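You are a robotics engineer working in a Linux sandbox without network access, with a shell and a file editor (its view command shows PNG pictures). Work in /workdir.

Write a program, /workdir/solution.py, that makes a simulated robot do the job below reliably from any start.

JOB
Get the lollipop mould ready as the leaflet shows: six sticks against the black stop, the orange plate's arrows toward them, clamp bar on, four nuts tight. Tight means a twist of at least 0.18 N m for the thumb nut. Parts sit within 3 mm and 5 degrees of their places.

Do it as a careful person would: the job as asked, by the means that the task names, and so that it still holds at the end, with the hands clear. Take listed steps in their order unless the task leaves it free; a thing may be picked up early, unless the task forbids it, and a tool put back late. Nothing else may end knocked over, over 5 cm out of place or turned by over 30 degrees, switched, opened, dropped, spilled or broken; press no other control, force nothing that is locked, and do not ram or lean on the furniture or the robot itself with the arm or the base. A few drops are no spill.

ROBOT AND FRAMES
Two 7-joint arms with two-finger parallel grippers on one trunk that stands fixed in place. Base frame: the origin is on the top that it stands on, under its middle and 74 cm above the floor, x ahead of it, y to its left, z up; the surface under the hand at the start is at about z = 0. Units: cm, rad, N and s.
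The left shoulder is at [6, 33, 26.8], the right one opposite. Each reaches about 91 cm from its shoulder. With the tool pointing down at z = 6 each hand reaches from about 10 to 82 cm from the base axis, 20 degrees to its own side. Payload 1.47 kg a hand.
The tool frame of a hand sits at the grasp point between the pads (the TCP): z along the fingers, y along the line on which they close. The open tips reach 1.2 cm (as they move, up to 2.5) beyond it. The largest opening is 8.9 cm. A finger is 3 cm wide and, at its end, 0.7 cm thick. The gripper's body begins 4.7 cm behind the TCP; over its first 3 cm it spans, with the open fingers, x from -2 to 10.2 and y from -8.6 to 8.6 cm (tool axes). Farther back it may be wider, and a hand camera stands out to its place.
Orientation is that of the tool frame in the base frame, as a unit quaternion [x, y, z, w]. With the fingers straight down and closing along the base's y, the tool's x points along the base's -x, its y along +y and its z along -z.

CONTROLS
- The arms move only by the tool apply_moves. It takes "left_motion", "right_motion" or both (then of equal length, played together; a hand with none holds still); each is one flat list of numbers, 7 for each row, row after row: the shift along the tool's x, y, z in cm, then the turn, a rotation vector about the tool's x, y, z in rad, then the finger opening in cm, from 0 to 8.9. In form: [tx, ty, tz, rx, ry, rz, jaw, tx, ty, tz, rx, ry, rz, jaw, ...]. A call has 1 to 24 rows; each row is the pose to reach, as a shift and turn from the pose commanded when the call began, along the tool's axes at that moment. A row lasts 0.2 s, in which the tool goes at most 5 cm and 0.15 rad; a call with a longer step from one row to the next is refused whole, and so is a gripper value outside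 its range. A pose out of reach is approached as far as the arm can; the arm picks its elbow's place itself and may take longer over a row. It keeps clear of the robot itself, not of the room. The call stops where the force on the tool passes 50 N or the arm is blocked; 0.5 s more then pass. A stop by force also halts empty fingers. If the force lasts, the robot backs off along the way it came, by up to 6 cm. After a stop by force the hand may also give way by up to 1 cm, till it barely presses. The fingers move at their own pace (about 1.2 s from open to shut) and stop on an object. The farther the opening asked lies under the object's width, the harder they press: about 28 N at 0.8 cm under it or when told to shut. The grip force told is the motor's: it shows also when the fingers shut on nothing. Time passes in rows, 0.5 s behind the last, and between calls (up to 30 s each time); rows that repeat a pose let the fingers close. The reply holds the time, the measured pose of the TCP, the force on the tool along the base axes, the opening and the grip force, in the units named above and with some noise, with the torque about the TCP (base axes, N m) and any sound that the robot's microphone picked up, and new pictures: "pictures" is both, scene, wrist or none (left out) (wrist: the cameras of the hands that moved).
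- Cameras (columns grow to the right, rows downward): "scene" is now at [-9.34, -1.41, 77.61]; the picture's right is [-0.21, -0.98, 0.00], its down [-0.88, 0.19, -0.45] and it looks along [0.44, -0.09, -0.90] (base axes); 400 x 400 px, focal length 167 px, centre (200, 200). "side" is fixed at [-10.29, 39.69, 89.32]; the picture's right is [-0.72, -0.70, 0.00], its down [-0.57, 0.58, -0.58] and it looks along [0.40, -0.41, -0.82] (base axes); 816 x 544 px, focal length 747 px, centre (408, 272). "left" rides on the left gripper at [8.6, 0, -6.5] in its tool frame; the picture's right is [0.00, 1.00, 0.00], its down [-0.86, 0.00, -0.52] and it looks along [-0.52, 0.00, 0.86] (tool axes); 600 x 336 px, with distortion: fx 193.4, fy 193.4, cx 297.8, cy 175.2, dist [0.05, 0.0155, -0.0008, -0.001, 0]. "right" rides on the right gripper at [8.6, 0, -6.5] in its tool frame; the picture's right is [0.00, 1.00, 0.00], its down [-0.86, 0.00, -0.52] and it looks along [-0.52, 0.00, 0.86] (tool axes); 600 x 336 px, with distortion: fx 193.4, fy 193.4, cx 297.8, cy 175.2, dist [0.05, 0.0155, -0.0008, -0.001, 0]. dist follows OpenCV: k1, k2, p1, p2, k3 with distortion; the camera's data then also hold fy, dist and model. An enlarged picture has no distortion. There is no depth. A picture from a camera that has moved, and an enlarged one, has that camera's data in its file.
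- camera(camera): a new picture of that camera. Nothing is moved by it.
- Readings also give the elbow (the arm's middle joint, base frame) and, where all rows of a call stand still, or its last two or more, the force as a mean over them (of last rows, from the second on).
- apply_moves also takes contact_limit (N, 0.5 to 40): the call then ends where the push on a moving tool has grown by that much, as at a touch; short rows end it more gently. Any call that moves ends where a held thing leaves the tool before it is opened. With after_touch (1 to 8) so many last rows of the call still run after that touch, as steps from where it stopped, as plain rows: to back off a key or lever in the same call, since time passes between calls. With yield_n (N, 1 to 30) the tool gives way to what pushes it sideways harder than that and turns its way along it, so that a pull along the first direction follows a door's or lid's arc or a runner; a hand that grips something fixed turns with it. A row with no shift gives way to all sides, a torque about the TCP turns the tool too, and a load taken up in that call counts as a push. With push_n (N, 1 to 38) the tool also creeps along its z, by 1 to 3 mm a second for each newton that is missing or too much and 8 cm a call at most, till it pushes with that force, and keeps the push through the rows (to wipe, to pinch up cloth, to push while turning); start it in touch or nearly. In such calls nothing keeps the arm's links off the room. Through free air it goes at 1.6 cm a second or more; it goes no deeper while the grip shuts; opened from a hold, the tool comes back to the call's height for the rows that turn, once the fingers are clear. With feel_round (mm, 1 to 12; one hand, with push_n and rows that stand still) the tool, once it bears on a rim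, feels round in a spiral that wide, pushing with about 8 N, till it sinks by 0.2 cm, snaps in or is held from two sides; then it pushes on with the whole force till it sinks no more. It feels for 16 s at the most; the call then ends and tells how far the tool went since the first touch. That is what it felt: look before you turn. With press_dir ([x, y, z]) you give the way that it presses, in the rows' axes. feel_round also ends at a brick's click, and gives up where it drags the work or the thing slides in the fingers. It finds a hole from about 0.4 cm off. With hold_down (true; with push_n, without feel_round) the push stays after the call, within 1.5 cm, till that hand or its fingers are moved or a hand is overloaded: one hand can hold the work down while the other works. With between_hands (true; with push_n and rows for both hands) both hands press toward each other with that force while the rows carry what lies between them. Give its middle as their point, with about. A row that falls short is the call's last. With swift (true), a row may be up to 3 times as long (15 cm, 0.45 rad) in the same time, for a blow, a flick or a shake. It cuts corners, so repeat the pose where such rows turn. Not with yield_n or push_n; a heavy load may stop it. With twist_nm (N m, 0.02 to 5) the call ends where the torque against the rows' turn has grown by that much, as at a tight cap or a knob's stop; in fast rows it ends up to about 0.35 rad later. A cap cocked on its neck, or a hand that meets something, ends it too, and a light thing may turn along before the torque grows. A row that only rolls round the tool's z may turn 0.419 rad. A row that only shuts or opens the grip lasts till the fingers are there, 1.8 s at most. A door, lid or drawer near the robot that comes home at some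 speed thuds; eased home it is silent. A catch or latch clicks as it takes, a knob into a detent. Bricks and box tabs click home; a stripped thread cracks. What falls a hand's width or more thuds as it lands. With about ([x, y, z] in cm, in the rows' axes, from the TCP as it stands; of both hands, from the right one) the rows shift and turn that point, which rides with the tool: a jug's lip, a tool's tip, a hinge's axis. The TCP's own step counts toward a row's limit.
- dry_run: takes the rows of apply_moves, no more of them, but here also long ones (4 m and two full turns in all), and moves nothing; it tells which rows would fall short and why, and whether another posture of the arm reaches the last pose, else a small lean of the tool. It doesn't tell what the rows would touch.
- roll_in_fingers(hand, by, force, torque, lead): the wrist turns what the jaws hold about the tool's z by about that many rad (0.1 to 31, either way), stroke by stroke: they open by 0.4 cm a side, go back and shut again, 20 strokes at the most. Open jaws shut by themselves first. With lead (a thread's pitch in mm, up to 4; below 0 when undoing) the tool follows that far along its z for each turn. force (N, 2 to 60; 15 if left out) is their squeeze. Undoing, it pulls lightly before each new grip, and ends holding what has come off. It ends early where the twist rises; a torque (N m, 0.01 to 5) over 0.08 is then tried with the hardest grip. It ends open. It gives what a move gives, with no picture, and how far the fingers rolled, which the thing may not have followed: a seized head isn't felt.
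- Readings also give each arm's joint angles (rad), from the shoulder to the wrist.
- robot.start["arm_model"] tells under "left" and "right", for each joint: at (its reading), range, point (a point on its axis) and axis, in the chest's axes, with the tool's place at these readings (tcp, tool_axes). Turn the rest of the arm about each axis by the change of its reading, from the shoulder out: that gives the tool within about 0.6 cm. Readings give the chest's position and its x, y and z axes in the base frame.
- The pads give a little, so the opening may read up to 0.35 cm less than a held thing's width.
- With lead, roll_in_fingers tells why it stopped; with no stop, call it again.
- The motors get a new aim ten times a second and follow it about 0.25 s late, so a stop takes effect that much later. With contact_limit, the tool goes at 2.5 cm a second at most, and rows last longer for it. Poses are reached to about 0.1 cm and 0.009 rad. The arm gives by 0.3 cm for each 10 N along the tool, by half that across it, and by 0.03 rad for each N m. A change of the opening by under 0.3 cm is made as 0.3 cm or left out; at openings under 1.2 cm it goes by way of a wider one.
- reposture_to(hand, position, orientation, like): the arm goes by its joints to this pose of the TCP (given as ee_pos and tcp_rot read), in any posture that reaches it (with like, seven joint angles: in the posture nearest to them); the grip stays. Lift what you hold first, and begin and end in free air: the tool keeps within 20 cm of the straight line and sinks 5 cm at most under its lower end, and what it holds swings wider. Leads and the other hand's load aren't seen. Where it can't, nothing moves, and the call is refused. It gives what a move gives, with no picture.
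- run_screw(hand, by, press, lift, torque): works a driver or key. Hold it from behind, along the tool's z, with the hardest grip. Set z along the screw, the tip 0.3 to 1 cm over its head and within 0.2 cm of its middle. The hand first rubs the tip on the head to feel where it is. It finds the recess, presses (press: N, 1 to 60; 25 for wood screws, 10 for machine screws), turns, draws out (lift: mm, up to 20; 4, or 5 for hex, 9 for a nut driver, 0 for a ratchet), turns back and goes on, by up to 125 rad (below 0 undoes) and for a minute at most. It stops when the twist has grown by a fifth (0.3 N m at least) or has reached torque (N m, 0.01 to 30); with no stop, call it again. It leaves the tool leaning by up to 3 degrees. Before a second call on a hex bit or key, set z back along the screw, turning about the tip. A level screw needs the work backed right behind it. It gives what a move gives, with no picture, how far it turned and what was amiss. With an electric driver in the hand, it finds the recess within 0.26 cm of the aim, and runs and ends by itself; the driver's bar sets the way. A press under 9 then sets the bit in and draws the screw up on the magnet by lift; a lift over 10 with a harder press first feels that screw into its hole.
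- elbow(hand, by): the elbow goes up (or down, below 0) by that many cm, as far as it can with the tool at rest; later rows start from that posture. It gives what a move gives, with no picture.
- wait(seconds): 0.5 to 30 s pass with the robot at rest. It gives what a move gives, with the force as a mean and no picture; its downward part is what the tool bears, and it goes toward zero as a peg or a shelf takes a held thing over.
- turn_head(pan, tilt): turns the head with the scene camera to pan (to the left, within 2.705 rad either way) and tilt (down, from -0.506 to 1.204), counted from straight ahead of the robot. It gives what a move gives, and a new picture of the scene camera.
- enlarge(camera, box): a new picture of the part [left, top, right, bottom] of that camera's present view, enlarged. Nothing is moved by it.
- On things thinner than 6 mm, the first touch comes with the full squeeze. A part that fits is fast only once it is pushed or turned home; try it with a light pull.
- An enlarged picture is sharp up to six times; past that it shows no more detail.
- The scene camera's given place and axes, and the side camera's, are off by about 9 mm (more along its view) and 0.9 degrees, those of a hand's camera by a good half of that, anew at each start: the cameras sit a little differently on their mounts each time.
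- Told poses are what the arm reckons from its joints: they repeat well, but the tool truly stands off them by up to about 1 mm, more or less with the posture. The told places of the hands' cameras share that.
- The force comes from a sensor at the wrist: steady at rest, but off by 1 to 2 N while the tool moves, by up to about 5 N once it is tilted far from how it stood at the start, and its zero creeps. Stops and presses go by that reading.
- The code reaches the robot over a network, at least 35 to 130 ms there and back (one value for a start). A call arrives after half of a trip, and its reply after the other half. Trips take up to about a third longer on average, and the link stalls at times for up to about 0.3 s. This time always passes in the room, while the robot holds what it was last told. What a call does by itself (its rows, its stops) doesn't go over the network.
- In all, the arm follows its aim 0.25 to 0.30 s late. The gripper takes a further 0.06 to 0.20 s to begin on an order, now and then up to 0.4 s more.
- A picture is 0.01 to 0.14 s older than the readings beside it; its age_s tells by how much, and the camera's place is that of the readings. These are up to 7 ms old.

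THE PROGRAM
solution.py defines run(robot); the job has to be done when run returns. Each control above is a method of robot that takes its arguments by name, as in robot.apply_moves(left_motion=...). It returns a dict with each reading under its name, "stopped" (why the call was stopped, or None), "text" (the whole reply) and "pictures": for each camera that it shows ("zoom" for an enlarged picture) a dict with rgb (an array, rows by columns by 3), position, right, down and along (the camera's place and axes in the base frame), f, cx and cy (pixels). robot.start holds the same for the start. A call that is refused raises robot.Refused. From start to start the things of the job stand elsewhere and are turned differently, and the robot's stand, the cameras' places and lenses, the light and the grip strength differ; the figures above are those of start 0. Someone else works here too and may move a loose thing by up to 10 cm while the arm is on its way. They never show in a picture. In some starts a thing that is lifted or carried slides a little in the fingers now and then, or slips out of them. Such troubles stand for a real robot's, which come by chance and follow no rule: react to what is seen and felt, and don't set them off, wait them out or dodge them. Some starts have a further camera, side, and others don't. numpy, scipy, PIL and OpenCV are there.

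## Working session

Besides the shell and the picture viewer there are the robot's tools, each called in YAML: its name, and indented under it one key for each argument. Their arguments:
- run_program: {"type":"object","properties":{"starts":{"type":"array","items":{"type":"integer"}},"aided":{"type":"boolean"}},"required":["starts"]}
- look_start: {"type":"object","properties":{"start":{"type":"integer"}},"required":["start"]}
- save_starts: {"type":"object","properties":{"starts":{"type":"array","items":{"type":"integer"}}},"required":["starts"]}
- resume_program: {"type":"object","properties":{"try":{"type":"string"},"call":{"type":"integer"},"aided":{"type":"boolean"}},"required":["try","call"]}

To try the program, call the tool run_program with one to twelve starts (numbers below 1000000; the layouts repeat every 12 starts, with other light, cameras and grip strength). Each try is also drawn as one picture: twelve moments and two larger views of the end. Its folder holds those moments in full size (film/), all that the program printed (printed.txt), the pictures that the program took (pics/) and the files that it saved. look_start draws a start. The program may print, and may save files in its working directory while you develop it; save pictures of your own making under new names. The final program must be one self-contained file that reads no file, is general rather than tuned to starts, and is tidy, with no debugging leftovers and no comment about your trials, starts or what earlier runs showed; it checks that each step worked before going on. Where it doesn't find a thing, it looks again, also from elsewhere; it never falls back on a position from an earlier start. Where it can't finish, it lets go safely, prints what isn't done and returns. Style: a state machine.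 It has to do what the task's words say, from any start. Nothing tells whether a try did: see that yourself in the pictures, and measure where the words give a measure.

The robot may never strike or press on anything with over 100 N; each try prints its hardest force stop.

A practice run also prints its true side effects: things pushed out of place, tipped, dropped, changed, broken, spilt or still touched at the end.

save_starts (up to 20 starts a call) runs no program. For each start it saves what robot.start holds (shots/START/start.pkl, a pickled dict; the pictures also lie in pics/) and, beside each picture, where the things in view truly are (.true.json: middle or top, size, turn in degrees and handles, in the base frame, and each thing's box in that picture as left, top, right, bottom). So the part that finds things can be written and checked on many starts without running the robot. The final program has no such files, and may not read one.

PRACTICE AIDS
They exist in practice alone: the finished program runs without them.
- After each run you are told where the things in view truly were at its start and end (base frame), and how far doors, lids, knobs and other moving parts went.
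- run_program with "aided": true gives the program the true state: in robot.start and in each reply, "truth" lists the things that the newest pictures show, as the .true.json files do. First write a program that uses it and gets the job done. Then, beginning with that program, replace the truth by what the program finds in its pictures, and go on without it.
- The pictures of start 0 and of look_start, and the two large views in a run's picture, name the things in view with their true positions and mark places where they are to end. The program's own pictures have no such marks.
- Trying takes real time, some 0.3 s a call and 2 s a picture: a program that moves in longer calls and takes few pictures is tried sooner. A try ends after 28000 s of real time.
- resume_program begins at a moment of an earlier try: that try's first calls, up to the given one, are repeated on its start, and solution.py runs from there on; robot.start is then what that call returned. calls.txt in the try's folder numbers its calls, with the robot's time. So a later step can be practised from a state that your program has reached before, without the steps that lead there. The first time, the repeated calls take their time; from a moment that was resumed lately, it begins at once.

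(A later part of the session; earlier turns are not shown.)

run_program:
  starts: [130,142,154,166,178,190,202,123,135,124,136,125]
  aided: true

```text
start 130: the program ran to its end; ended at 1039 s after 703 calls; force stops 0; side effects: none; picture: runs/036_start130/film.png
truly, at the start (base frame, cm): lollipop mould base middle [20.1, 14.7, 2.0], turned -96.0 degrees; lollipop stick middle [35.8, 55.6, 1.9], turned -94.0 degrees; lollipop stick middle [35.5, 52.0, 1.9], turned -94.0 degrees; lollipop stick middle [35.3, 48.4, 1.9], turned -94.0 degrees; lollipop stick middle [35.0, 44.9, 1.9], turned -94.0 degrees; lollipop stick middle [34.7, 41.3, 1.9], turned -94.0 degrees; lollipop stick middle [34.5, 37.7, 1.9], turned -94.0 degrees; mould top plate middle [22.0, -18.9, 1.9], turned -91.0 degrees; clamp bar middle [14.0, -18.9, 1.8], turned -91.0 degrees; thumb nut middle [19.0, 48.4, 0.8], turned -73.0 degrees; thumb nut middle [16.7, 35.5, 0.8], turned -68.0 degrees; thumb nut middle [18.9, 42.1, 0.8], turned -109.0 degrees; thumb nut middle [31.7, 25.3, 0.8], turned -88.0 degrees; stick rest middle [35.1, 46.6, 1.1], turned -94.0 degrees; mould leaflet middle [52.8, 18.1, 13.3], turned -92.0 degrees; cocoa butter tub middle [63.5, 48.5, 4.8], turned -90.0 degrees
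truly, at the end (base frame, cm): lollipop mould base middle [20.2, 12.7, 2.0], turned -105.0 degrees; lollipop stick middle [20.7, 18.7, 2.0], turned 75.0 degrees; lollipop stick middle [19.6, 14.9, 2.0], turned 75.0 degrees; lollipop stick middle [18.7, 11.1, 2.0], turned 75.0 degrees; lollipop stick middle [17.7, 7.2, 2.0], turned -105.0 degrees; lollipop stick middle [16.7, 3.2, 2.0], turned -105.0 degrees; lollipop stick middle [21.7, 22.6, 2.0], turned 75.0 degrees; mould top plate middle [23.8, 11.8, 2.5], turned -105.0 degrees; clamp bar middle [16.3, 13.8, 2.6], turned 75.0 degrees; thumb nut middle [12.9, 1.1, 3.7], turned 171.0 degrees; thumb nut middle [19.6, 26.4, 3.7], turned -82.0 degrees; thumb nut middle [20.4, -0.9, 3.7], turned 165.0 degrees; thumb nut middle [27.1, 24.4, 3.7], turned -128.0 degrees; stick rest middle [35.1, 46.7, 1.1], turned -94.0 degrees; sprinkles tub middle [63.5, 67.0, 4.8], turned -90.0 degrees; cocoa butter tub middle [63.5, 48.5, 4.8], turned -90.0 degrees
nut 1: it does not get tight
The mould is ready.
sim 1038s real 1332s

start 142: the program ran to its end; ended at 1087 s after 704 calls; force stops 0; side effects: none; picture: runs/036_start142/film.png
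truly, at the start (base frame, cm): lollipop mould base middle [20.1, 14.8, 2.0], turned -96.0 degrees; lollipop stick middle [35.8, 55.6, 1.9], turned -94.0 degrees; lollipop stick middle [35.5, 52.1, 1.9], turned -94.0 degrees; lollipop stick middle [35.3, 48.5, 1.9], turned -94.0 degrees; lollipop stick middle [35.0, 44.9, 1.9], turned -94.0 degrees; lollipop stick middle [34.7, 41.3, 1.9], turned -94.0 degrees; lollipop stick middle [34.5, 37.7, 1.9], turned -94.0 degrees; mould top plate middle [22.1, -18.9, 1.9], turned -91.0 degrees; clamp bar middle [14.1, -18.9, 1.8], turned -91.0 degrees; thumb nut middle [19.0, 48.4, 0.8], turned -72.0 degrees; thumb nut middle [16.7, 35.5, 0.8], turned -68.0 degrees; thumb nut middle [18.9, 42.1, 0.8], turned -109.0 degrees; thumb nut middle [31.7, 25.3, 0.8], turned -88.0 degrees; mould leaflet middle [52.8, 18.1, 13.3], turned -92.0 degrees; stick rest middle [35.1, 46.6, 1.1], turned -94.0 degrees; cocoa butter tub middle [63.5, 48.5, 4.8], turned -90.0 degrees
truly, at the end (base frame, cm): lollipop mould base middle [20.5, 12.9, 2.0], turned -105.0 degrees; lollipop stick middle [21.0, 19.0, 2.0], turned 75.0 degrees; lollipop stick middle [19.9, 15.2, 2.0], turned 75.0 degrees; lollipop stick middle [18.9, 11.3, 2.0], turned 75.0 degrees; lollipop stick middle [17.8, 7.4, 2.0], turned -105.0 degrees; lollipop stick middle [16.8, 3.6, 2.0], turned -105.0 degrees; lollipop stick middle [22.1, 22.9, 2.0], turned 75.0 degrees; mould top plate middle [24.1, 11.9, 2.5], turned -106.0 degrees; clamp bar middle [16.5, 14.0, 2.6], turned 75.0 degrees; thumb nut middle [13.1, 1.4, 3.7], turned 113.0 degrees; thumb nut middle [20.0, 26.7, 3.7], turned -107.0 degrees; thumb nut middle [20.6, -0.7, 3.7], turned 167.0 degrees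; thumb nut middle [27.5, 24.6, 3.7], turned -119.0 degrees; stick rest middle [35.1, 46.7, 1.1], turned -94.0 degrees; sprinkles tub middle [63.5, 67.0, 4.8], turned -90.0 degrees; cocoa butter tub middle [63.5, 48.5, 4.8], turned -90.0 degrees
nut 4: the left hand cannot get down to it
The mould is ready.
sim 1087s real 1309s

start 154: the program ran to its end; ended at 1204 s after 753 calls; force stops 3, the hardest at 50 N; side effects: none; picture: runs/036_start154/film.png
truly, at the start (base frame, cm): lollipop mould base middle [20.1, 14.7, 2.0], turned -96.0 degrees; lollipop stick middle [35.8, 55.6, 1.9], turned -94.0 degrees; lollipop stick middle [35.5, 52.0, 1.9], turned -94.0 degrees; lollipop stick middle [35.3, 48.4, 1.9], turned -94.0 degrees; lollipop stick middle [35.0, 44.9, 1.9], turned -94.0 degrees; lollipop stick middle [34.7, 41.3, 1.9], turned -94.0 degrees; lollipop stick middle [34.5, 37.7, 1.9], turned -94.0 degrees; mould top plate middle [22.0, -18.9, 1.9], turned -91.0 degrees; clamp bar middle [14.0, -18.9, 1.8], turned -91.0 degrees; thumb nut middle [19.0, 48.4, 0.8], turned -73.0 degrees; thumb nut middle [16.7, 35.5, 0.8], turned -68.0 degrees; thumb nut middle [18.9, 42.1, 0.8], turned -109.0 degrees; thumb nut middle [31.7, 25.3, 0.8], turned -88.0 degrees; mould leaflet middle [52.8, 18.1, 13.3], turned -92.0 degrees; stick rest middle [35.1, 46.6, 1.1], turned -94.0 degrees; cocoa butter tub middle [63.5, 48.5, 4.8], turned -90.0 degrees
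truly, at the end (base frame, cm): lollipop mould base middle [19.9, 13.9, 2.0], turned -100.0 degrees; lollipop stick middle [19.9, 19.9, 2.0], turned 80.0 degrees; lollipop stick middle [19.2, 16.0, 2.0], turned 80.0 degrees; lollipop stick middle [18.6, 12.0, 2.0], turned -100.0 degrees; lollipop stick middle [17.9, 8.1, 2.0], turned 80.0 degrees; lollipop stick middle [17.3, 4.2, 2.0], turned -99.0 degrees; lollipop stick middle [20.6, 23.9, 2.0], turned 80.0 degrees; mould top plate middle [23.6, 13.3, 2.5], turned -100.0 degrees; clamp bar middle [15.9, 14.6, 2.6], turned -100.0 degrees; thumb nut middle [13.6, 1.7, 3.7], turned 129.0 degrees; thumb nut middle [18.1, 27.5, 3.7], turned -155.0 degrees; thumb nut middle [21.3, 0.3, 3.7], turned 168.0 degrees; thumb nut middle [25.8, 26.1, 3.7], turned -67.0 degrees; stick rest middle [35.1, 46.6, 1.1], turned -94.0 degrees; sprinkles tub middle [63.5, 67.0, 4.8], turned -90.0 degrees; cocoa butter tub middle [63.5, 48.5, 4.8], turned -90.0 degrees
nut 4: the right hand did not arrive: it fell short
The mould is ready.
sim 1204s real 1427s

start 166: the program ran to its end; ended at 1145 s after 759 calls; force stops 1, the hardest at 50 N; side effects: none; picture: runs/036_start166/film.png
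truly, at the start (base frame, cm): lollipop mould base middle [20.1, 14.7, 2.0], turned -96.0 degrees; lollipop stick middle [35.8, 55.6, 1.9], turned -94.0 degrees; lollipop stick middle [35.5, 52.0, 1.9], turned -94.0 degrees; lollipop stick middle [35.3, 48.4, 1.9], turned -94.0 degrees; lollipop stick middle [35.0, 44.9, 1.9], turned -94.0 degrees; lollipop stick middle [34.7, 41.3, 1.9], turned -94.0 degrees; lollipop stick middle [34.5, 37.7, 1.9], turned -94.0 degrees; mould top plate middle [22.0, -18.9, 1.9], turned -91.0 degrees; clamp bar middle [14.0, -18.9, 1.8], turned -91.0 degrees; thumb nut middle [19.0, 48.4, 0.8], turned -73.0 degrees; thumb nut middle [16.7, 35.5, 0.8], turned -68.0 degrees; thumb nut middle [18.9, 42.1, 0.8], turned -109.0 degrees; thumb nut middle [31.7, 25.3, 0.8], turned -88.0 degrees; mould leaflet middle [52.8, 18.1, 13.3], turned -92.0 degrees; icing sugar tub middle [63.5, -18.5, 4.8], turned -90.0 degrees; plate rest middle [18.0, -18.9, 0.7], turned -91.0 degrees
truly, at the end (base frame, cm): lollipop mould base middle [20.2, 12.7, 2.0], turned -104.0 degrees; lollipop stick middle [20.6, 18.9, 2.0], turned 76.0 degrees; lollipop stick middle [19.6, 15.0, 2.0], turned 76.0 degrees; lollipop stick middle [18.7, 11.1, 2.0], turned 76.0 degrees; lollipop stick middle [17.7, 7.1, 2.0], turned -103.0 degrees; lollipop stick middle [16.8, 3.3, 2.0], turned -104.0 degrees; lollipop stick middle [21.5, 22.8, 2.0], turned 76.0 degrees; mould top plate middle [23.8, 11.9, 2.5], turned -104.0 degrees; clamp bar middle [16.2, 13.7, 2.6], turned 76.0 degrees; thumb nut middle [13.1, 1.0, 3.7], turned 172.0 degrees; thumb nut middle [19.3, 26.4, 3.7], turned -81.0 degrees; thumb nut middle [20.7, -0.9, 3.7], turned 141.0 degrees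; thumb nut middle [26.9, 24.6, 3.7], turned -124.0 degrees; stick rest middle [35.1, 46.7, 1.1], turned -94.0 degrees; sprinkles tub middle [63.5, 67.0, 4.8], turned -90.0 degrees; cocoa butter tub middle [63.5, 48.5, 4.8], turned -90.0 degrees
orange plate: the right hand did not arrive: stopped in row 1 (right hand): the held thing left the tool; the commanded pose is now the measured one
nut 3: the fingers did not get hold of it
nut 4: the left hand cannot get down to it
nut 4: the left hand cannot get down to it
The mould is ready.
sim 1145s real 1361s

start 178: the program ran to its end; ended at 1157 s after 801 calls; force stops 0; side effects: none; picture: runs/036_start178/film.png
truly, at the start (base frame, cm): lollipop mould base middle [20.1, 14.7, 2.0], turned -96.0 degrees; lollipop stick middle [35.8, 55.6, 1.9], turned -94.0 degrees; lollipop stick middle [35.5, 52.0, 1.9], turned -94.0 degrees; lollipop stick middle [35.3, 48.4, 1.9], turned -94.0 degrees; lollipop stick middle [35.0, 44.9, 1.9], turned -94.0 degrees; lollipop stick middle [34.7, 41.3, 1.9], turned -94.0 degrees; lollipop stick middle [34.5, 37.7, 1.9], turned -94.0 degrees; mould top plate middle [22.0, -18.9, 1.9], turned -91.0 degrees; clamp bar middle [14.0, -18.9, 1.8], turned -91.0 degrees; thumb nut middle [19.0, 48.4, 0.8], turned -73.0 degrees; thumb nut middle [16.7, 35.5, 0.8], turned -68.0 degrees; thumb nut middle [18.9, 42.1, 0.8], turned -109.0 degrees; thumb nut middle [31.7, 25.3, 0.8], turned -88.0 degrees; mould leaflet middle [52.8, 18.1, 13.3], turned -92.0 degrees; stick rest middle [35.1, 46.6, 1.1], turned -94.0 degrees; cocoa butter tub middle [63.5, 48.5, 4.8], turned -90.0 degrees
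truly, at the end (base frame, cm): lollipop mould base middle [20.0, 12.6, 2.0], turned -106.0 degrees; lollipop stick middle [21.7, 22.5, 2.0], turned 74.0 degrees; lollipop stick middle [20.6, 18.7, 2.0], turned 74.0 degrees; lollipop stick middle [19.5, 14.8, 2.0], turned 74.0 degrees; lollipop stick middle [17.3, 7.1, 2.0], turned -106.0 degrees; lollipop stick middle [16.2, 3.2, 2.0], turned -106.0 degrees; lollipop stick middle [18.4, 11.0, 2.0], turned 74.0 degrees; mould top plate middle [23.7, 11.6, 2.5], turned -106.0 degrees; clamp bar middle [16.1, 13.8, 2.6], turned 74.0 degrees; thumb nut middle [12.5, 1.1, 3.7], turned 106.0 degrees; thumb nut middle [19.7, 26.3, 3.7], turned -116.0 degrees; thumb nut middle [20.0, -1.0, 3.7], turned 89.0 degrees; thumb nut middle [27.2, 24.2, 3.7], turned -131.0 degrees; stick rest middle [35.2, 46.7, 1.1], turned -94.0 degrees; sprinkles tub middle [63.5, 67.0, 4.8], turned -90.0 degrees; cocoa butter tub middle [63.5, 48.5, 4.8], turned -90.0 degrees
stick 3: it slipped out of the fingers
stick 6: the left hand did not arrive: stopped in row 6 (left hand): the held thing left the tool; the commanded pose is now the measured one
stick 6: the left hand did not arrive: stopped in row 6 (left hand): the held thing left the tool; the commanded pose is now the measured one
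nut 4: the left hand cannot get down to it
The mould is ready.
sim 1157s real 1326s

start 190: the program ran to its end; ended at 1339 s after 872 calls; force stops 1, the hardest at 50 N; side effects: none; picture: runs/036_start190/film.png
truly, at the start (base frame, cm): lollipop mould base middle [20.1, 14.7, 2.0], turned -96.0 degrees; lollipop stick middle [35.8, 55.6, 1.9], turned -94.0 degrees; lollipop stick middle [35.5, 52.0, 1.9], turned -94.0 degrees; lollipop stick middle [35.3, 48.4, 1.9], turned -94.0 degrees; lollipop stick middle [35.0, 44.9, 1.9], turned -94.0 degrees; lollipop stick middle [34.7, 41.3, 1.9], turned -94.0 degrees; lollipop stick middle [34.5, 37.7, 1.9], turned -94.0 degrees; mould top plate middle [22.0, -18.9, 1.9], turned -91.0 degrees; clamp bar middle [14.0, -18.9, 1.8], turned -91.0 degrees; thumb nut middle [19.0, 48.4, 0.8], turned -73.0 degrees; thumb nut middle [16.7, 35.5, 0.8], turned -68.0 degrees; thumb nut middle [18.9, 42.1, 0.8], turned -109.0 degrees; thumb nut middle [31.7, 25.3, 0.8], turned -88.0 degrees; mould leaflet middle [52.8, 18.1, 13.3], turned -92.0 degrees; stick rest middle [35.1, 46.6, 1.1], turned -94.0 degrees; icing sugar tub middle [63.5, -18.5, 4.8], turned -90.0 degrees
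truly, at the end (base frame, cm): lollipop mould base middle [21.7, 12.0, 2.0], turned -99.0 degrees; lollipop stick middle [21.5, 18.1, 2.0], turned 81.0 degrees; lollipop stick middle [20.9, 14.2, 2.0], turned 81.0 degrees; lollipop stick middle [20.3, 10.2, 2.0], turned 81.0 degrees; lollipop stick middle [19.7, 6.3, 2.0], turned -99.0 degrees; lollipop stick middle [19.1, 2.4, 2.0], turned -99.0 degrees; lollipop stick middle [22.2, 22.0, 2.0], turned 81.0 degrees; mould top plate middle [25.4, 11.5, 2.5], turned -99.0 degrees; clamp bar middle [17.6, 12.6, 2.6], turned -99.0 degrees; thumb nut middle [15.6, -0.3, 3.7], turned 99.0 degrees; thumb nut middle [19.7, 25.6, 3.7], turned -73.0 degrees; thumb nut middle [23.3, -1.5, 3.7], turned 176.0 degrees; thumb nut middle [27.4, 24.4, 3.7], turned -167.0 degrees; stick rest middle [35.1, 46.6, 1.1], turned -94.0 degrees; sprinkles tub middle [63.5, 67.0, 4.8], turned -90.0 degrees; cocoa butter tub middle [63.5, 48.5, 4.8], turned -90.0 degrees
nut 3: it came to rest 3 mm too high
nut 3: it came to rest 2 mm too high
nut 3: it came to rest 2 mm too high
nut 3: the left hand cannot get down to it
nut 4: the left hand cannot get down to it
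The mould is ready.
sim 1339s real 1692s

start 202: the program ran to its end; ended at 1133 s after 720 calls; force stops 2, the hardest at 50 N; side effects: none; picture: runs/036_start202/film.png
truly, at the start (base frame, cm): lollipop mould base middle [20.1, 14.8, 2.0], turned -96.0 degrees; lollipop stick middle [35.8, 55.6, 1.9], turned -94.0 degrees; lollipop stick middle [35.5, 52.1, 1.9], turned -94.0 degrees; lollipop stick middle [35.3, 48.5, 1.9], turned -94.0 degrees; lollipop stick middle [35.0, 44.9, 1.9], turned -94.0 degrees; lollipop stick middle [34.7, 41.3, 1.9], turned -94.0 degrees; lollipop stick middle [34.5, 37.7, 1.9], turned -94.0 degrees; mould top plate middle [22.1, -18.9, 1.9], turned -91.0 degrees; clamp bar middle [14.1, -18.9, 1.8], turned -91.0 degrees; thumb nut middle [19.0, 48.4, 0.8], turned -72.0 degrees; thumb nut middle [16.7, 35.5, 0.8], turned -68.0 degrees; thumb nut middle [18.9, 42.1, 0.8], turned -109.0 degrees; thumb nut middle [31.7, 25.3, 0.8], turned -88.0 degrees; mould leaflet middle [52.8, 18.1, 13.3], turned -92.0 degrees; stick rest middle [35.1, 46.6, 1.1], turned -94.0 degrees; icing sugar tub middle [63.5, -18.5, 4.8], turned -90.0 degrees
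truly, at the end (base frame, cm): lollipop mould base middle [20.0, 12.6, 2.0], turned -104.0 degrees; lollipop stick middle [20.4, 18.6, 2.0], turned 76.0 degrees; lollipop stick middle [19.5, 14.7, 2.0], turned 76.0 degrees; lollipop stick middle [18.5, 10.9, 2.0], turned 76.0 degrees; lollipop stick middle [17.5, 7.0, 2.0], turned -104.0 degrees; lollipop stick middle [16.6, 3.1, 2.0], turned -104.0 degrees; lollipop stick middle [21.4, 22.5, 2.0], turned 76.0 degrees; mould top plate middle [23.7, 11.7, 2.5], turned -104.0 degrees; clamp bar middle [16.0, 13.5, 2.6], turned 76.0 degrees; thumb nut middle [12.9, 0.9, 3.7], turned 98.0 degrees; thumb nut middle [19.2, 26.3, 3.7], turned -76.0 degrees; thumb nut middle [20.4, -1.0, 3.7], turned 167.0 degrees; thumb nut middle [26.8, 24.4, 3.7], turned -124.0 degrees; stick rest middle [35.1, 46.7, 1.1], turned -94.0 degrees; sprinkles tub middle [63.5, 67.0, 4.8], turned -90.0 degrees; cocoa butter tub middle [63.5, 48.5, 4.8], turned -90.0 degrees
nut 4: the left hand cannot get down to it
The mould is ready.
sim 1132s real 1319s

start 123: the program ran to its end; ended at 1153 s after 729 calls; force stops 0; side effects: none; picture: runs/036_start123/film.png
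truly, at the start (base frame, cm): lollipop mould base middle [14.6, -11.2, 2.0], turned -92.0 degrees; lollipop stick middle [33.9, 24.5, 1.9], turned -98.0 degrees; lollipop stick middle [33.4, 21.0, 1.9], turned -98.0 degrees; lollipop stick middle [32.8, 17.4, 1.9], turned -98.0 degrees; lollipop stick middle [32.3, 13.8, 1.9], turned -98.0 degrees; lollipop stick middle [31.8, 10.3, 1.9], turned -98.0 degrees; lollipop stick middle [31.3, 6.7, 1.9], turned -98.0 degrees; mould top plate middle [31.3, -45.2, 1.9], turned -82.0 degrees; clamp bar middle [23.3, -46.3, 1.8], turned -82.0 degrees; thumb nut middle [22.8, 28.1, 0.8], turned -113.0 degrees; thumb nut middle [6.0, 11.8, 0.8], turned -51.0 degrees; thumb nut middle [14.7, 9.2, 0.8], turned -101.0 degrees; thumb nut middle [21.6, 9.3, 0.8], turned -98.0 degrees; sprinkles tub middle [58.5, 42.0, 4.8], turned -90.0 degrees; mould leaflet middle [50.2, -9.6, 13.3], turned -90.0 degrees; cocoa butter tub middle [58.5, 23.5, 4.8], turned -90.0 degrees
truly, at the end (base frame, cm): lollipop mould base middle [17.7, -9.2, 2.0], turned -80.0 degrees; lollipop stick middle [16.3, -7.4, 2.0], turned -80.0 degrees; lollipop stick middle [18.4, -19.2, 2.0], turned -80.0 degrees; lollipop stick middle [17.7, -15.3, 2.0], turned -80.0 degrees; lollipop stick middle [17.0, -11.4, 2.0], turned -80.0 degrees; lollipop stick middle [15.6, -3.5, 2.0], turned -80.0 degrees; lollipop stick middle [14.9, 0.5, 2.0], turned -80.0 degrees; mould top plate middle [21.4, -8.5, 2.5], turned -79.0 degrees; clamp bar middle [13.7, -9.9, 2.6], turned 100.0 degrees; thumb nut middle [11.3, 3.0, 3.7], turned 178.0 degrees; thumb nut middle [23.7, -21.4, 3.7], turned -69.0 degrees; thumb nut middle [16.0, -22.8, 3.7], turned -119.0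 degrees; thumb nut middle [19.0, 4.4, 3.7], turned -133.0 degrees; milk powder tub middle [58.5, -62.0, 4.8], turned -90.0 degrees; plate rest middle [27.3, -45.7, 0.7], turned -82.0 degrees; icing sugar tub middle [58.5, -43.5, 4.8], turned -90.0 degrees
nut 3: the fingers did not get hold of it
The mould is ready.
sim 1153s real 1341s

start 135: the program ran to its end; ended at 1078 s after 733 calls; force stops 0; side effects: none; picture: runs/036_start135/film.png
truly, at the start (base frame, cm): lollipop mould base middle [14.6, -11.2, 2.0], turned -92.0 degrees; lollipop stick middle [33.9, 24.5, 1.9], turned -98.0 degrees; lollipop stick middle [33.4, 21.0, 1.9], turned -98.0 degrees; lollipop stick middle [32.8, 17.4, 1.9], turned -98.0 degrees; lollipop stick middle [32.3, 13.8, 1.9], turned -98.0 degrees; lollipop stick middle [31.8, 10.3, 1.9], turned -98.0 degrees; lollipop stick middle [31.3, 6.7, 1.9], turned -98.0 degrees; mould top plate middle [31.3, -45.2, 1.9], turned -82.0 degrees; clamp bar middle [23.3, -46.3, 1.8], turned -82.0 degrees; thumb nut middle [22.8, 28.1, 0.8], turned -113.0 degrees; thumb nut middle [6.0, 11.8, 0.8], turned -51.0 degrees; thumb nut middle [14.7, 9.2, 0.8], turned -101.0 degrees; thumb nut middle [21.6, 9.3, 0.8], turned -98.0 degrees; mould leaflet middle [50.2, -9.6, 13.3], turned -90.0 degrees; stick rest middle [32.6, 15.6, 1.1], turned -98.0 degrees; cocoa butter tub middle [58.5, 23.5, 4.8], turned -90.0 degrees
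truly, at the end (base frame, cm): lollipop mould base middle [17.5, -9.0, 2.0], turned -79.0 degrees; lollipop stick middle [14.5, 0.6, 2.0], turned -78.0 degrees; lollipop stick middle [18.5, -19.1, 2.0], turned -78.0 degrees; lollipop stick middle [17.7, -15.2, 2.0], turned -78.0 degrees; lollipop stick middle [16.9, -11.2, 2.0], turned -79.0 degrees; lollipop stick middle [16.1, -7.3, 2.0], turned -79.0 degrees; lollipop stick middle [15.3, -3.4, 2.0], turned -78.0 degrees; mould top plate middle [21.2, -8.3, 2.5], turned -79.0 degrees; clamp bar middle [13.6, -9.9, 2.6], turned 101.0 degrees; thumb nut middle [10.9, 3.0, 3.7], turned 127.0 degrees; thumb nut middle [23.8, -21.1, 3.7], turned -59.0 degrees; thumb nut middle [16.1, -22.7, 3.7], turned -112.0 degrees; thumb nut middle [18.6, 4.6, 3.7], turned -122.0 degrees; milk powder tub middle [58.5, -62.0, 4.8], turned -90.0 degrees; plate rest middle [27.3, -45.7, 0.7], turned -82.0 degrees; icing sugar tub middle [58.5, -43.5, 4.8], turned -90.0 degrees
The mould is ready.
sim 1078s real 1294s

start 124: the program ran to its end; ended at 1084 s after 711 calls; force stops 0; side effects: none; picture: runs/036_start124/film.png
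truly, at the start (base frame, cm): lollipop mould base middle [19.2, -13.4, 2.0], turned -92.0 degrees; lollipop stick middle [33.6, 25.3, 1.9], turned -79.0 degrees; lollipop stick middle [34.3, 21.8, 1.9], turned -79.0 degrees; lollipop stick middle [35.0, 18.2, 1.9], turned -79.0 degrees; lollipop stick middle [35.7, 14.7, 1.9], turned -79.0 degrees; lollipop stick middle [36.3, 11.2, 1.9], turned -79.0 degrees; lollipop stick middle [37.0, 7.6, 1.9], turned -79.0 degrees; mould top plate middle [30.7, -51.8, 1.9], turned -102.0 degrees; clamp bar middle [22.9, -50.2, 1.8], turned -102.0 degrees; thumb nut middle [17.9, 25.0, 0.8], turned -103.0 degrees; thumb nut middle [14.8, 12.9, 0.8], turned -93.0 degrees; thumb nut middle [20.2, 14.3, 0.8], turned -62.0 degrees; thumb nut middle [36.0, -6.7, 0.8], turned -59.0 degrees; mould leaflet middle [55.5, -14.9, 13.3], turned -88.0 degrees; stick rest middle [35.3, 16.4, 1.1], turned -79.0 degrees; cocoa butter tub middle [63.5, 18.5, 4.8], turned -90.0 degrees
truly, at the end (base frame, cm): lollipop mould base middle [21.0, -12.1, 2.0], turned -80.0 degrees; lollipop stick middle [21.6, -22.2, 2.0], turned -80.0 degrees; lollipop stick middle [20.9, -18.2, 2.0], turned -80.0 degrees; lollipop stick middle [18.2, -2.5, 2.0], turned -80.0 degrees; lollipop stick middle [18.9, -6.3, 2.0], turned -80.0 degrees; lollipop stick middle [19.6, -10.3, 2.0], turned -80.0 degrees; lollipop stick middle [20.2, -14.2, 2.0], turned -80.0 degrees; mould top plate middle [24.7, -11.5, 2.5], turned -80.0 degrees; clamp bar middle [17.0, -12.8, 2.6], turned 100.0 degrees; thumb nut middle [14.7, 0.1, 3.7], turned -139.0 degrees; thumb nut middle [26.9, -24.4, 3.7], turned -99.0 degrees; thumb nut middle [19.2, -25.7, 3.7], turned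 -92.0 degrees; thumb nut middle [22.4, 1.4, 3.7], turned -89.0 degrees; plate rest middle [26.8, -51.0, 0.7], turned -102.0 degrees; blue plug middle [25.7, 83.5, 0.6], turned -90.0 degrees; milk powder tub middle [63.5, -67.0, 4.8], turned -90.0 degrees
orange plate: the right hand did not arrive: stopped in row 9 (right hand): the held thing left the tool; the commanded pose is now the measured one
The mould is ready.
sim 1084s real 1305s

start 136: the program ran to its end; ended at 1016 s after 676 calls; force stops 0; side effects: none; picture: runs/036_start136/film.png
truly, at the start (base frame, cm): lollipop mould base middle [19.2, -13.4, 2.0], turned -92.0 degrees; lollipop stick middle [33.6, 25.3, 1.9], turned -79.0 degrees; lollipop stick middle [34.3, 21.8, 1.9], turned -79.0 degrees; lollipop stick middle [35.0, 18.2, 1.9], turned -79.0 degrees; lollipop stick middle [35.7, 14.7, 1.9], turned -79.0 degrees; lollipop stick middle [36.3, 11.2, 1.9], turned -79.0 degrees; lollipop stick middle [37.0, 7.6, 1.9], turned -79.0 degrees; mould top plate middle [30.7, -51.8, 1.9], turned -102.0 degrees; clamp bar middle [22.9, -50.2, 1.8], turned -102.0 degrees; thumb nut middle [17.9, 25.0, 0.8], turned -103.0 degrees; thumb nut middle [14.8, 12.9, 0.8], turned -93.0 degrees; thumb nut middle [20.2, 14.3, 0.8], turned -62.0 degrees; thumb nut middle [36.0, -6.7, 0.8], turned -59.0 degrees; mould leaflet middle [55.5, -14.9, 13.3], turned -88.0 degrees; stick rest middle [35.3, 16.4, 1.1], turned -79.0 degrees; cocoa butter tub middle [63.5, 18.5, 4.8], turned -90.0 degrees
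truly, at the end (base frame, cm): lollipop mould base middle [20.3, -11.9, 2.0], turned -80.0 degrees; lollipop stick middle [17.6, -2.2, 2.0], turned -80.0 degrees; lollipop stick middle [21.1, -21.9, 2.0], turned -80.0 degrees; lollipop stick middle [18.3, -6.1, 2.0], turned -80.0 degrees; lollipop stick middle [18.9, -10.0, 2.0], turned -80.0 degrees; lollipop stick middle [19.6, -14.0, 2.0], turned -80.0 degrees; lollipop stick middle [20.4, -17.9, 2.0], turned -80.0 degrees; mould top plate middle [24.0, -11.2, 2.5], turned -80.0 degrees; clamp bar middle [16.3, -12.5, 2.6], turned 100.0 degrees; thumb nut middle [14.1, 0.4, 3.7], turned -155.0 degrees; thumb nut middle [26.2, -24.1, 3.7], turned -95.0 degrees; thumb nut middle [18.5, -25.5, 3.7], turned -96.0 degrees; thumb nut middle [21.8, 1.7, 3.7], turned -93.0 degrees; plate rest middle [26.8, -51.0, 0.7], turned -102.0 degrees; blue plug middle [25.7, 83.5, 0.6], turned -90.0 degrees; milk powder tub middle [63.5, -67.0, 4.8], turned -90.0 degrees
The mould is ready.
sim 1016s real 1203s

start 125: the program ran to its end; ended at 1012 s after 705 calls; force stops 0; side effects: none; picture: runs/036_start125/film.png
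truly, at the start (base frame, cm): lollipop mould base middle [15.8, -3.9, 2.0], turned -85.0 degrees; lollipop stick middle [32.7, 27.2, 1.9], turned -95.0 degrees; lollipop stick middle [32.3, 23.6, 1.9], turned -95.0 degrees; lollipop stick middle [32.0, 20.0, 1.9], turned -95.0 degrees; lollipop stick middle [31.7, 16.4, 1.9], turned -95.0 degrees; lollipop stick middle [31.4, 12.9, 1.9], turned -95.0 degrees; lollipop stick middle [31.1, 9.3, 1.9], turned -95.0 degrees; mould top plate middle [30.1, -38.1, 1.9], turned -79.0 degrees; clamp bar middle [22.2, -39.6, 1.8], turned -79.0 degrees; thumb nut middle [29.3, 33.9, 0.8], turned -98.0 degrees; thumb nut middle [6.6, 14.8, 0.8], turned -87.0 degrees; thumb nut middle [12.5, 15.6, 0.8], turned -117.0 degrees; thumb nut middle [21.8, 18.6, 0.8], turned -94.0 degrees; mould leaflet middle [51.9, -6.2, 13.3], turned -87.0 degrees; sprinkles tub middle [58.5, 47.0, 4.8], turned -90.0 degrees; cocoa butter tub middle [58.5, 28.5, 4.8], turned -90.0 degrees
truly, at the end (base frame, cm): lollipop mould base middle [15.8, -3.9, 2.0], turned -85.0 degrees; lollipop stick middle [13.8, 6.0, 2.0], turned 95.0 degrees; lollipop stick middle [15.6, -14.0, 2.0], turned -84.0 degrees; lollipop stick middle [15.2, -10.0, 2.0], turned -85.0 degrees; lollipop stick middle [14.9, -6.0, 2.0], turned -85.0 degrees; lollipop stick middle [14.5, -2.1, 2.0], turned -84.0 degrees; lollipop stick middle [14.1, 1.9, 2.0], turned -85.0 degrees; mould top plate middle [19.5, -3.5, 2.5], turned -85.0 degrees; clamp bar middle [11.7, -4.3, 2.6], turned 95.0 degrees; thumb nut middle [12.9, -17.3, 3.7], turned -175.0 degrees; thumb nut middle [20.6, -16.6, 3.7], turned -123.0 degrees; thumb nut middle [10.5, 8.8, 3.7], turned -161.0 degrees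; thumb nut middle [18.3, 9.5, 3.7], turned -147.0 degrees; milk powder tub middle [58.5, -57.0, 4.8], turned -90.0 degrees; sprinkles tub middle [58.5, 47.0, 4.8], turned -90.0 degrees; plate rest middle [26.2, -38.9, 0.7], turned -79.0 degrees
nut 1: the fingers did not get hold of it
The mould is ready.
sim 1012s real 1179s
```

```bash
cd /workdir; for s in 154 166 190 202; do echo "=== $s"; grep -n 'stopped in\|==' runs/036_start$s/trace.txt | grep -v 'changed by as much\|left the tool\|torque' | grep -B1 'stopped in' | cut -c1-420; done; echo; grep -A14 '== .*roomier' runs/036_start154/trace.txt | cut -c1-200 | head -60
```

```text
=== 154
39:== stick 1:track_mould t=56 call=35
45:41 65.7 apply L13 [23.67,13.51,3.44] y81.7 l0.00 w5.59 g25.4 F[-1.7,-4.2,-0.2] T[-0.13,0.24,-0.1] q[0.1,-0.3,0.9,2.9,0.6,0.5,-1.3] stops so far: 1, the hardest at 50 N stopped in row 10 (left hand): the force on the tool passed its limit at 50 N (the readings are from after the stop); the commanded pose is now the measured one
--
60:== stick 1:track_mould t=83 call=54
66:60 92.7 apply L19 [23.7,13.11,3.45] y80.9 l-0.00 w5.59 g26.0 F[0.4,-3.0,0.0] T[0.07,0.3,0.19] q[0.1,-0.3,0.9,2.9,0.6,0.5,-1.3] stops so far: 2, the hardest at 50 N stopped in row 8 (left hand): the force on the tool passed its limit at 50 N (the readings are from after the stop); the commanded pose is now the measured one
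--
81:== stick 1:track_mould t=110 call=73
87:79 119.4 apply L17 [23.76,12.99,3.46] y80.3 l-0.00 w5.59 g26.9 F[1.0,-3.5,-0.1] T[0.03,0.33,0.16] q[0.1,-0.3,0.9,2.9,0.6,0.5,-1.3] stops so far: 3, the hardest at 50 N stopped in row 6 (left hand): the force on the tool passed its limit at 50 N (the readings are from after the stop); the commanded pose is now the measured one
=== 166
41:== stick 1:track_mould t=50 call=37
48:44 62.9 apply L12 [23.67,11.56,3.43] y76.5 l-0.00 w5.62 g25.3 F[-1.6,1.4,0.1] T[-0.08,-0.45,0.08] q[2.0,-0.6,-1.4,2.8,-1.0,0.7,-0.2] stops so far: 1, the hardest at 50 N stopped in row 9 (left hand): the force on the tool passed its limit at 50 N (the readings are from after the stop); the commanded pose is now the measured one
=== 190
42:== stick 1:track_mould t=51 call=38
49:45 64.8 apply L12 [25.33,11.23,3.54] y81.0 l-0.00 w5.59 g24.8 F[0.5,-0.3,0.4] T[-0.07,0.12,-0.09] q[2.1,-0.5,-1.4,2.8,-1.0,0.7,-0.2] stops so far: 1, the hardest at 50 N stopped in row 12 (left hand): the force on the tool passed its limit at 50 N (the readings are from after the stop); the commanded pose is now the measured one
=== 202
40:== stick 1:track_mould t=52 call=36
47:43 64.4 apply L12 [23.58,12.55,3.37] y79.5 l-0.01 w5.6 g23.6 F[2.7,-4.3,-0.2] T[0.05,0.16,0.21] q[0.1,-0.3,1.0,2.9,0.6,0.5,-1.3] stops so far: 1, the hardest at 50 N stopped in row 5 (left hand): the force on the tool passed its limit at 50 N (the readings are from after the stop); the commanded pose is now the measured one
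--
63:== stick 1:track_mould t=82 call=57
69:63 93.4 apply L16 [23.57,11.5,3.4] y75.8 l-0.00 w5.6 g23.2 F[-1.7,-1.1,-0.1] T[0.03,0.11,-0.04] q[0.5,-0.2,0.5,2.9,0.2,0.4,-1.1] stops so far: 2, the hardest at 50 N stopped in row 15 (left hand): the force on the tool passed its limit at 50 N (the readings are from after the stop); the commanded pose is now the measured one

== stick 1:roomier_place t=39 call=26
27 45.0 repos L0 [21.47,15.05,21.49] y-5.5 l0.40 w8.89 g0.1 F[-0.1,-0.1,-0.4] T[0.01,0.03,-0.02] q[0.8,-0.5,-0.2,2.5,0.1,1.4,-2.6] 
28 47.1 apply L1 [21.47,15.04,21.48] y-5.5 l0.40 w1.95 g0.0 F[-0.1,0.1,-0.4] T[-0.02,0.04,0.0] q[0.8,-0.5,-0.2,2.5,0.1,1.4,-2.6] 
30 48.2 enlar [86, 50, 508, 287] view6
31 50.3 apply L1 [21.47,15.04,21.47] y-5.5 l0.40 w8.84 g0.1 F[-0.2,-0.1,-0.4] T[0.0,0.03,-0.01] q[0.8,-0.5,-0.2,2.5,0.1,1.4,-2.6] 
33 51.4 enlar [86, 50, 508, 287] view7
   # room [19.95, 14.72, -0.05] y-5.7 p-0.001 r-0.000 -1.6300692835056179 -> [19.95, 11.72, -0.05] y-16.0 p-0.001 r0.000 1.7783286993649678
34 53.4 apply L1 [21.47,15.04,21.46] y-5.5 l0.40 w6.76 g0.0 F[-0.3,0.0,-0.4] T[0.0,0.01,-0.01] q[0.8,-0.5,-0.2,2.5,0.1,1.4,-2.6] 
35 55.8 repos L0 [23.8,14.31,11.99] y84.3 l-0.00 w6.76 g0.1 F[-0.1,-0.4,0.1] T[0.07,-0.02,-0.01] q[0.2,-0.8,0.7,2.9,0.6,1.0,-1.3] 
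== stick 1:track_mould t=56 call=35
37 56.9 enlar [59, 0, 600, 303] view8
   # fit mould [8] sup 0.90 [19.95, 14.71, -0.04] y-5.8 p-0.001 r-0.000 d [0.0, -0.2, 0.1, -1.2, 0.5, -1.2]
38 58.4 apply L3 [23.86,14.36,7.49] y84.2 l0.01 w6.76 g0.0 F[-0.2,0.0,-0.2] T[0.01,-0.04,0.0] q[0.2,-0.6,0.8,2.9,0.6,0.7,-1.3] 
39 61.8 apply L14 [23.86,14.34,3.46] y84.2 l0.00 w6.76 g0.0 F[-0.3,-0.1,0.1] T[0.02,-0.05,-0.01] q[0.1,-0.4,0.9,3.0,0.6,0.5,-1.3] 
40 63.1 apply L1 [23.85,14.34,3.46] y84.3 l0.01 w5.59 g26.8 F[-1.7,0.7,3.7] T[0.18,0.35,-0.06] q[0.1,-0.4,0.9,3.0,0.6,0.5,-1.3] 
--
== stick 1:roomier_place t=70 call=45
46 72.5 repos L0 [21.36,14.43,21.49] y-8.2 l0.40 w6.81 g0.1 F[-0.4,-0.3,-0.5] T[0.05,0.0,-0.03] q[0.8,-0.5,-0.1,2.5,0.1,1.4,-2.6] stops so far: 1, the hardest at 50 N
47 74.2 apply L1 [21.36,14.42,21.49] y-8.2 l0.40 w2.0 g0.0 F[-0.3,-0.2,-0.5] T[0.03,0.02,-0.02] q[0.8,-0.5,-0.1,2.5,0.1,1.4,-2.6] stops so far: 1, the hardest at 50 N
49 75.3 enlar [87, 50, 509, 287] view10
50 77.4 apply L1 [21.36,14.42,21.47] y-8.2 l0.40 w8.89 g0.0 F[-0.3,-0.3,-0.5] T[0.03,0.03,-0.02] q[0.8,-0.5,-0.1,2.5,0.1,1.4,-2.6] stops so far: 1, the hardest at 50 N
52 78.6 enlar [87, 50, 509, 287] view11
   # room [19.81, 14.17, -0.05] y-8.4 p-0.002 r-0.001 -1.0041827384142898 -> [20.45, 11.72, -0.05] y-12.6 p-0.001 r0.000 1.5154526008566158
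53 80.8 apply L1 [21.36,14.42,21.47] y-8.2 l0.40 w6.76 g0.1 F[-0.1,-0.4,-0.3] T[0.05,0.03,-0.03] q[0.8,-0.5,-0.1,2.5,0.2,1.4,-2.6] stops so far: 1, the hardest at 50 N
54 83.1 repos L0 [23.68,13.64,11.97] y81.8 l0.00 w6.76 g0.0 F[-0.2,-0.3,-0.1] T[0.05,-0.04,-0.01] q[0.2,-0.7,0.7,2.9,0.6,1.0,-1.3] stops so far: 1, the hardest at 50 N
== stick 1:track_mould t=83 call=54
56 84.2 enlar [58, 0, 600, 303] view12
   # fit mould [12] sup 0.89 [19.82, 14.15, -0.04] y-8.4 p-0.001 r-0.000 d [0.2, -0.1, 0.1, -0.9, 0.1, -0.1]
57 85.6 apply L2 [23.63,13.53,7.52] y81.7 l-0.00 w6.76 g0.2 F[0.2,0.3,0.0] T[-0.05,0.01,0.0] q[0.2,-0.6,0.8,2.9,0.6,0.7,-1.3] stops so far: 1, the hardest at 50 N
58 89.1 apply L14 [23.71,13.55,3.51] y81.7 l-0.00 w6.76 g0.0 F[-0.2,-0.1,0.3] T[0.02,-0.05,0.0] q[0.1,-0.4,0.9,3.0,0.6,0.5,-1.3] stops so far: 1, the hardest at 50 N
59 90.6 apply L1 [23.67,13.56,3.5] y81.6 l-0.00 w5.59 g25.7 F[0.4,-1.4,0.2] T[0.03,0.16,0.06] q[0.1,-0.4,0.9,3.0,0.6,0.5,-1.3] stops so far: 1, the hardest at 50 N
--
== stick 1:roomier_place t=97 call=64
65 99.2 repos L0 [21.39,14.07,21.52] y-9.4 l0.40 w6.81 g0.1 F[-0.4,-0.2,-0.7] T[0.03,0.01,-0.02] q[0.9,-0.5,-0.1,2.5,0.1,1.4,-2.6] stops so far: 2, the hardest at 50 N
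66 100.9 apply L1 [21.38,14.07,21.51] y-9.4 l0.40 w2.0 g0.1 F[-0.2,-0.4,-0.3] T[0.05,0.01,-0.03] q[0.9,-0.5,-0.1,2.5,0.1,1.4,-2.6] stops so far: 2, the hardest at 50 N
68 102.0 enlar [84, 50, 509, 288] view14
69 104.1 apply L1 [21.38,14.07,21.5] y-9.4 l0.40 w8.84 g0.1 F[-0.2,-0.5,-0.5] T[0.06,0.02,-0.03] q[0.9,-0.5,-0.1,2.5,0.1,1.4,-2.6] stops so far: 2, the hardest at 50 N
71 105.3 enlar [84, 50, 509, 288] view15
   # room [19.85, 13.87, -0.02] y-9.3 p-0.001 r-0.001 -0.6509934615563537 -> [20.45, 11.72, -0.05] y-12.6 p-0.001 r0.000 1.5154526008566158
72 107.5 apply L1 [21.38,14.07,21.5] y-9.4 l0.40 w6.76 g0.1 F[-0.2,-0.4,-0.5] T[0.05,0.03,-0.02] q[0.9,-0.5,-0.1,2.5,0.1,1.4,-2.6] stops so far: 2, the hardest at 50 N
73 109.8 repos L0 [23.7,13.28,12.01] y80.9 l0.00 w6.76 g0.0 F[-0.1,-0.2,0.0] T[0.03,-0.02,-0.01] q[0.2,-0.7,0.7,2.9,0.6,1.0,-1.3] stops so far: 2, the hardest at 50 N
== stick 1:track_mould t=110 call=73
75 111.0 enlar [59, 0, 600, 303] view16
   # fit mould [16] sup 0.90 [19.89, 13.91, -0.03] y-9.4 p-0.001 r-0.000 d [0.4, 0.5, -0.1, -0.9, 0.4, -1.0]
76 112.6 apply L3 [23.67,13.23,7.42] y80.7 l0.00 w6.76 g0.0 F[-0.1,-0.4,0.0] T[0.07,-0.02,-0.01] q[0.1,-0.6,0.8,2.9,0.6,0.7,-1.3] stops so far: 2, the hardest at 50 N
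77 116.1 apply L14 [23.75,13.26,3.46] y80.8 l0.00 w6.76 g0.0 F[-0.3,-0.2,-0.1] T[0.03,-0.05,0.0] q[0.1,-0.3,0.9,2.9,0.6,0.5,-1.3] stops so far: 2, the hardest at 50 N
78 117.6 apply L1 [23.73,13.25,3.46] y80.7 l0.00 w5.59 g26.4 F[-0.1,-1.1,-0.1] T[0.09,0.23,0.13] q[0.1,-0.3,0.9,2.9,0.6,0.5,-1.3] stops so far: 2, the hardest at 50 N
```

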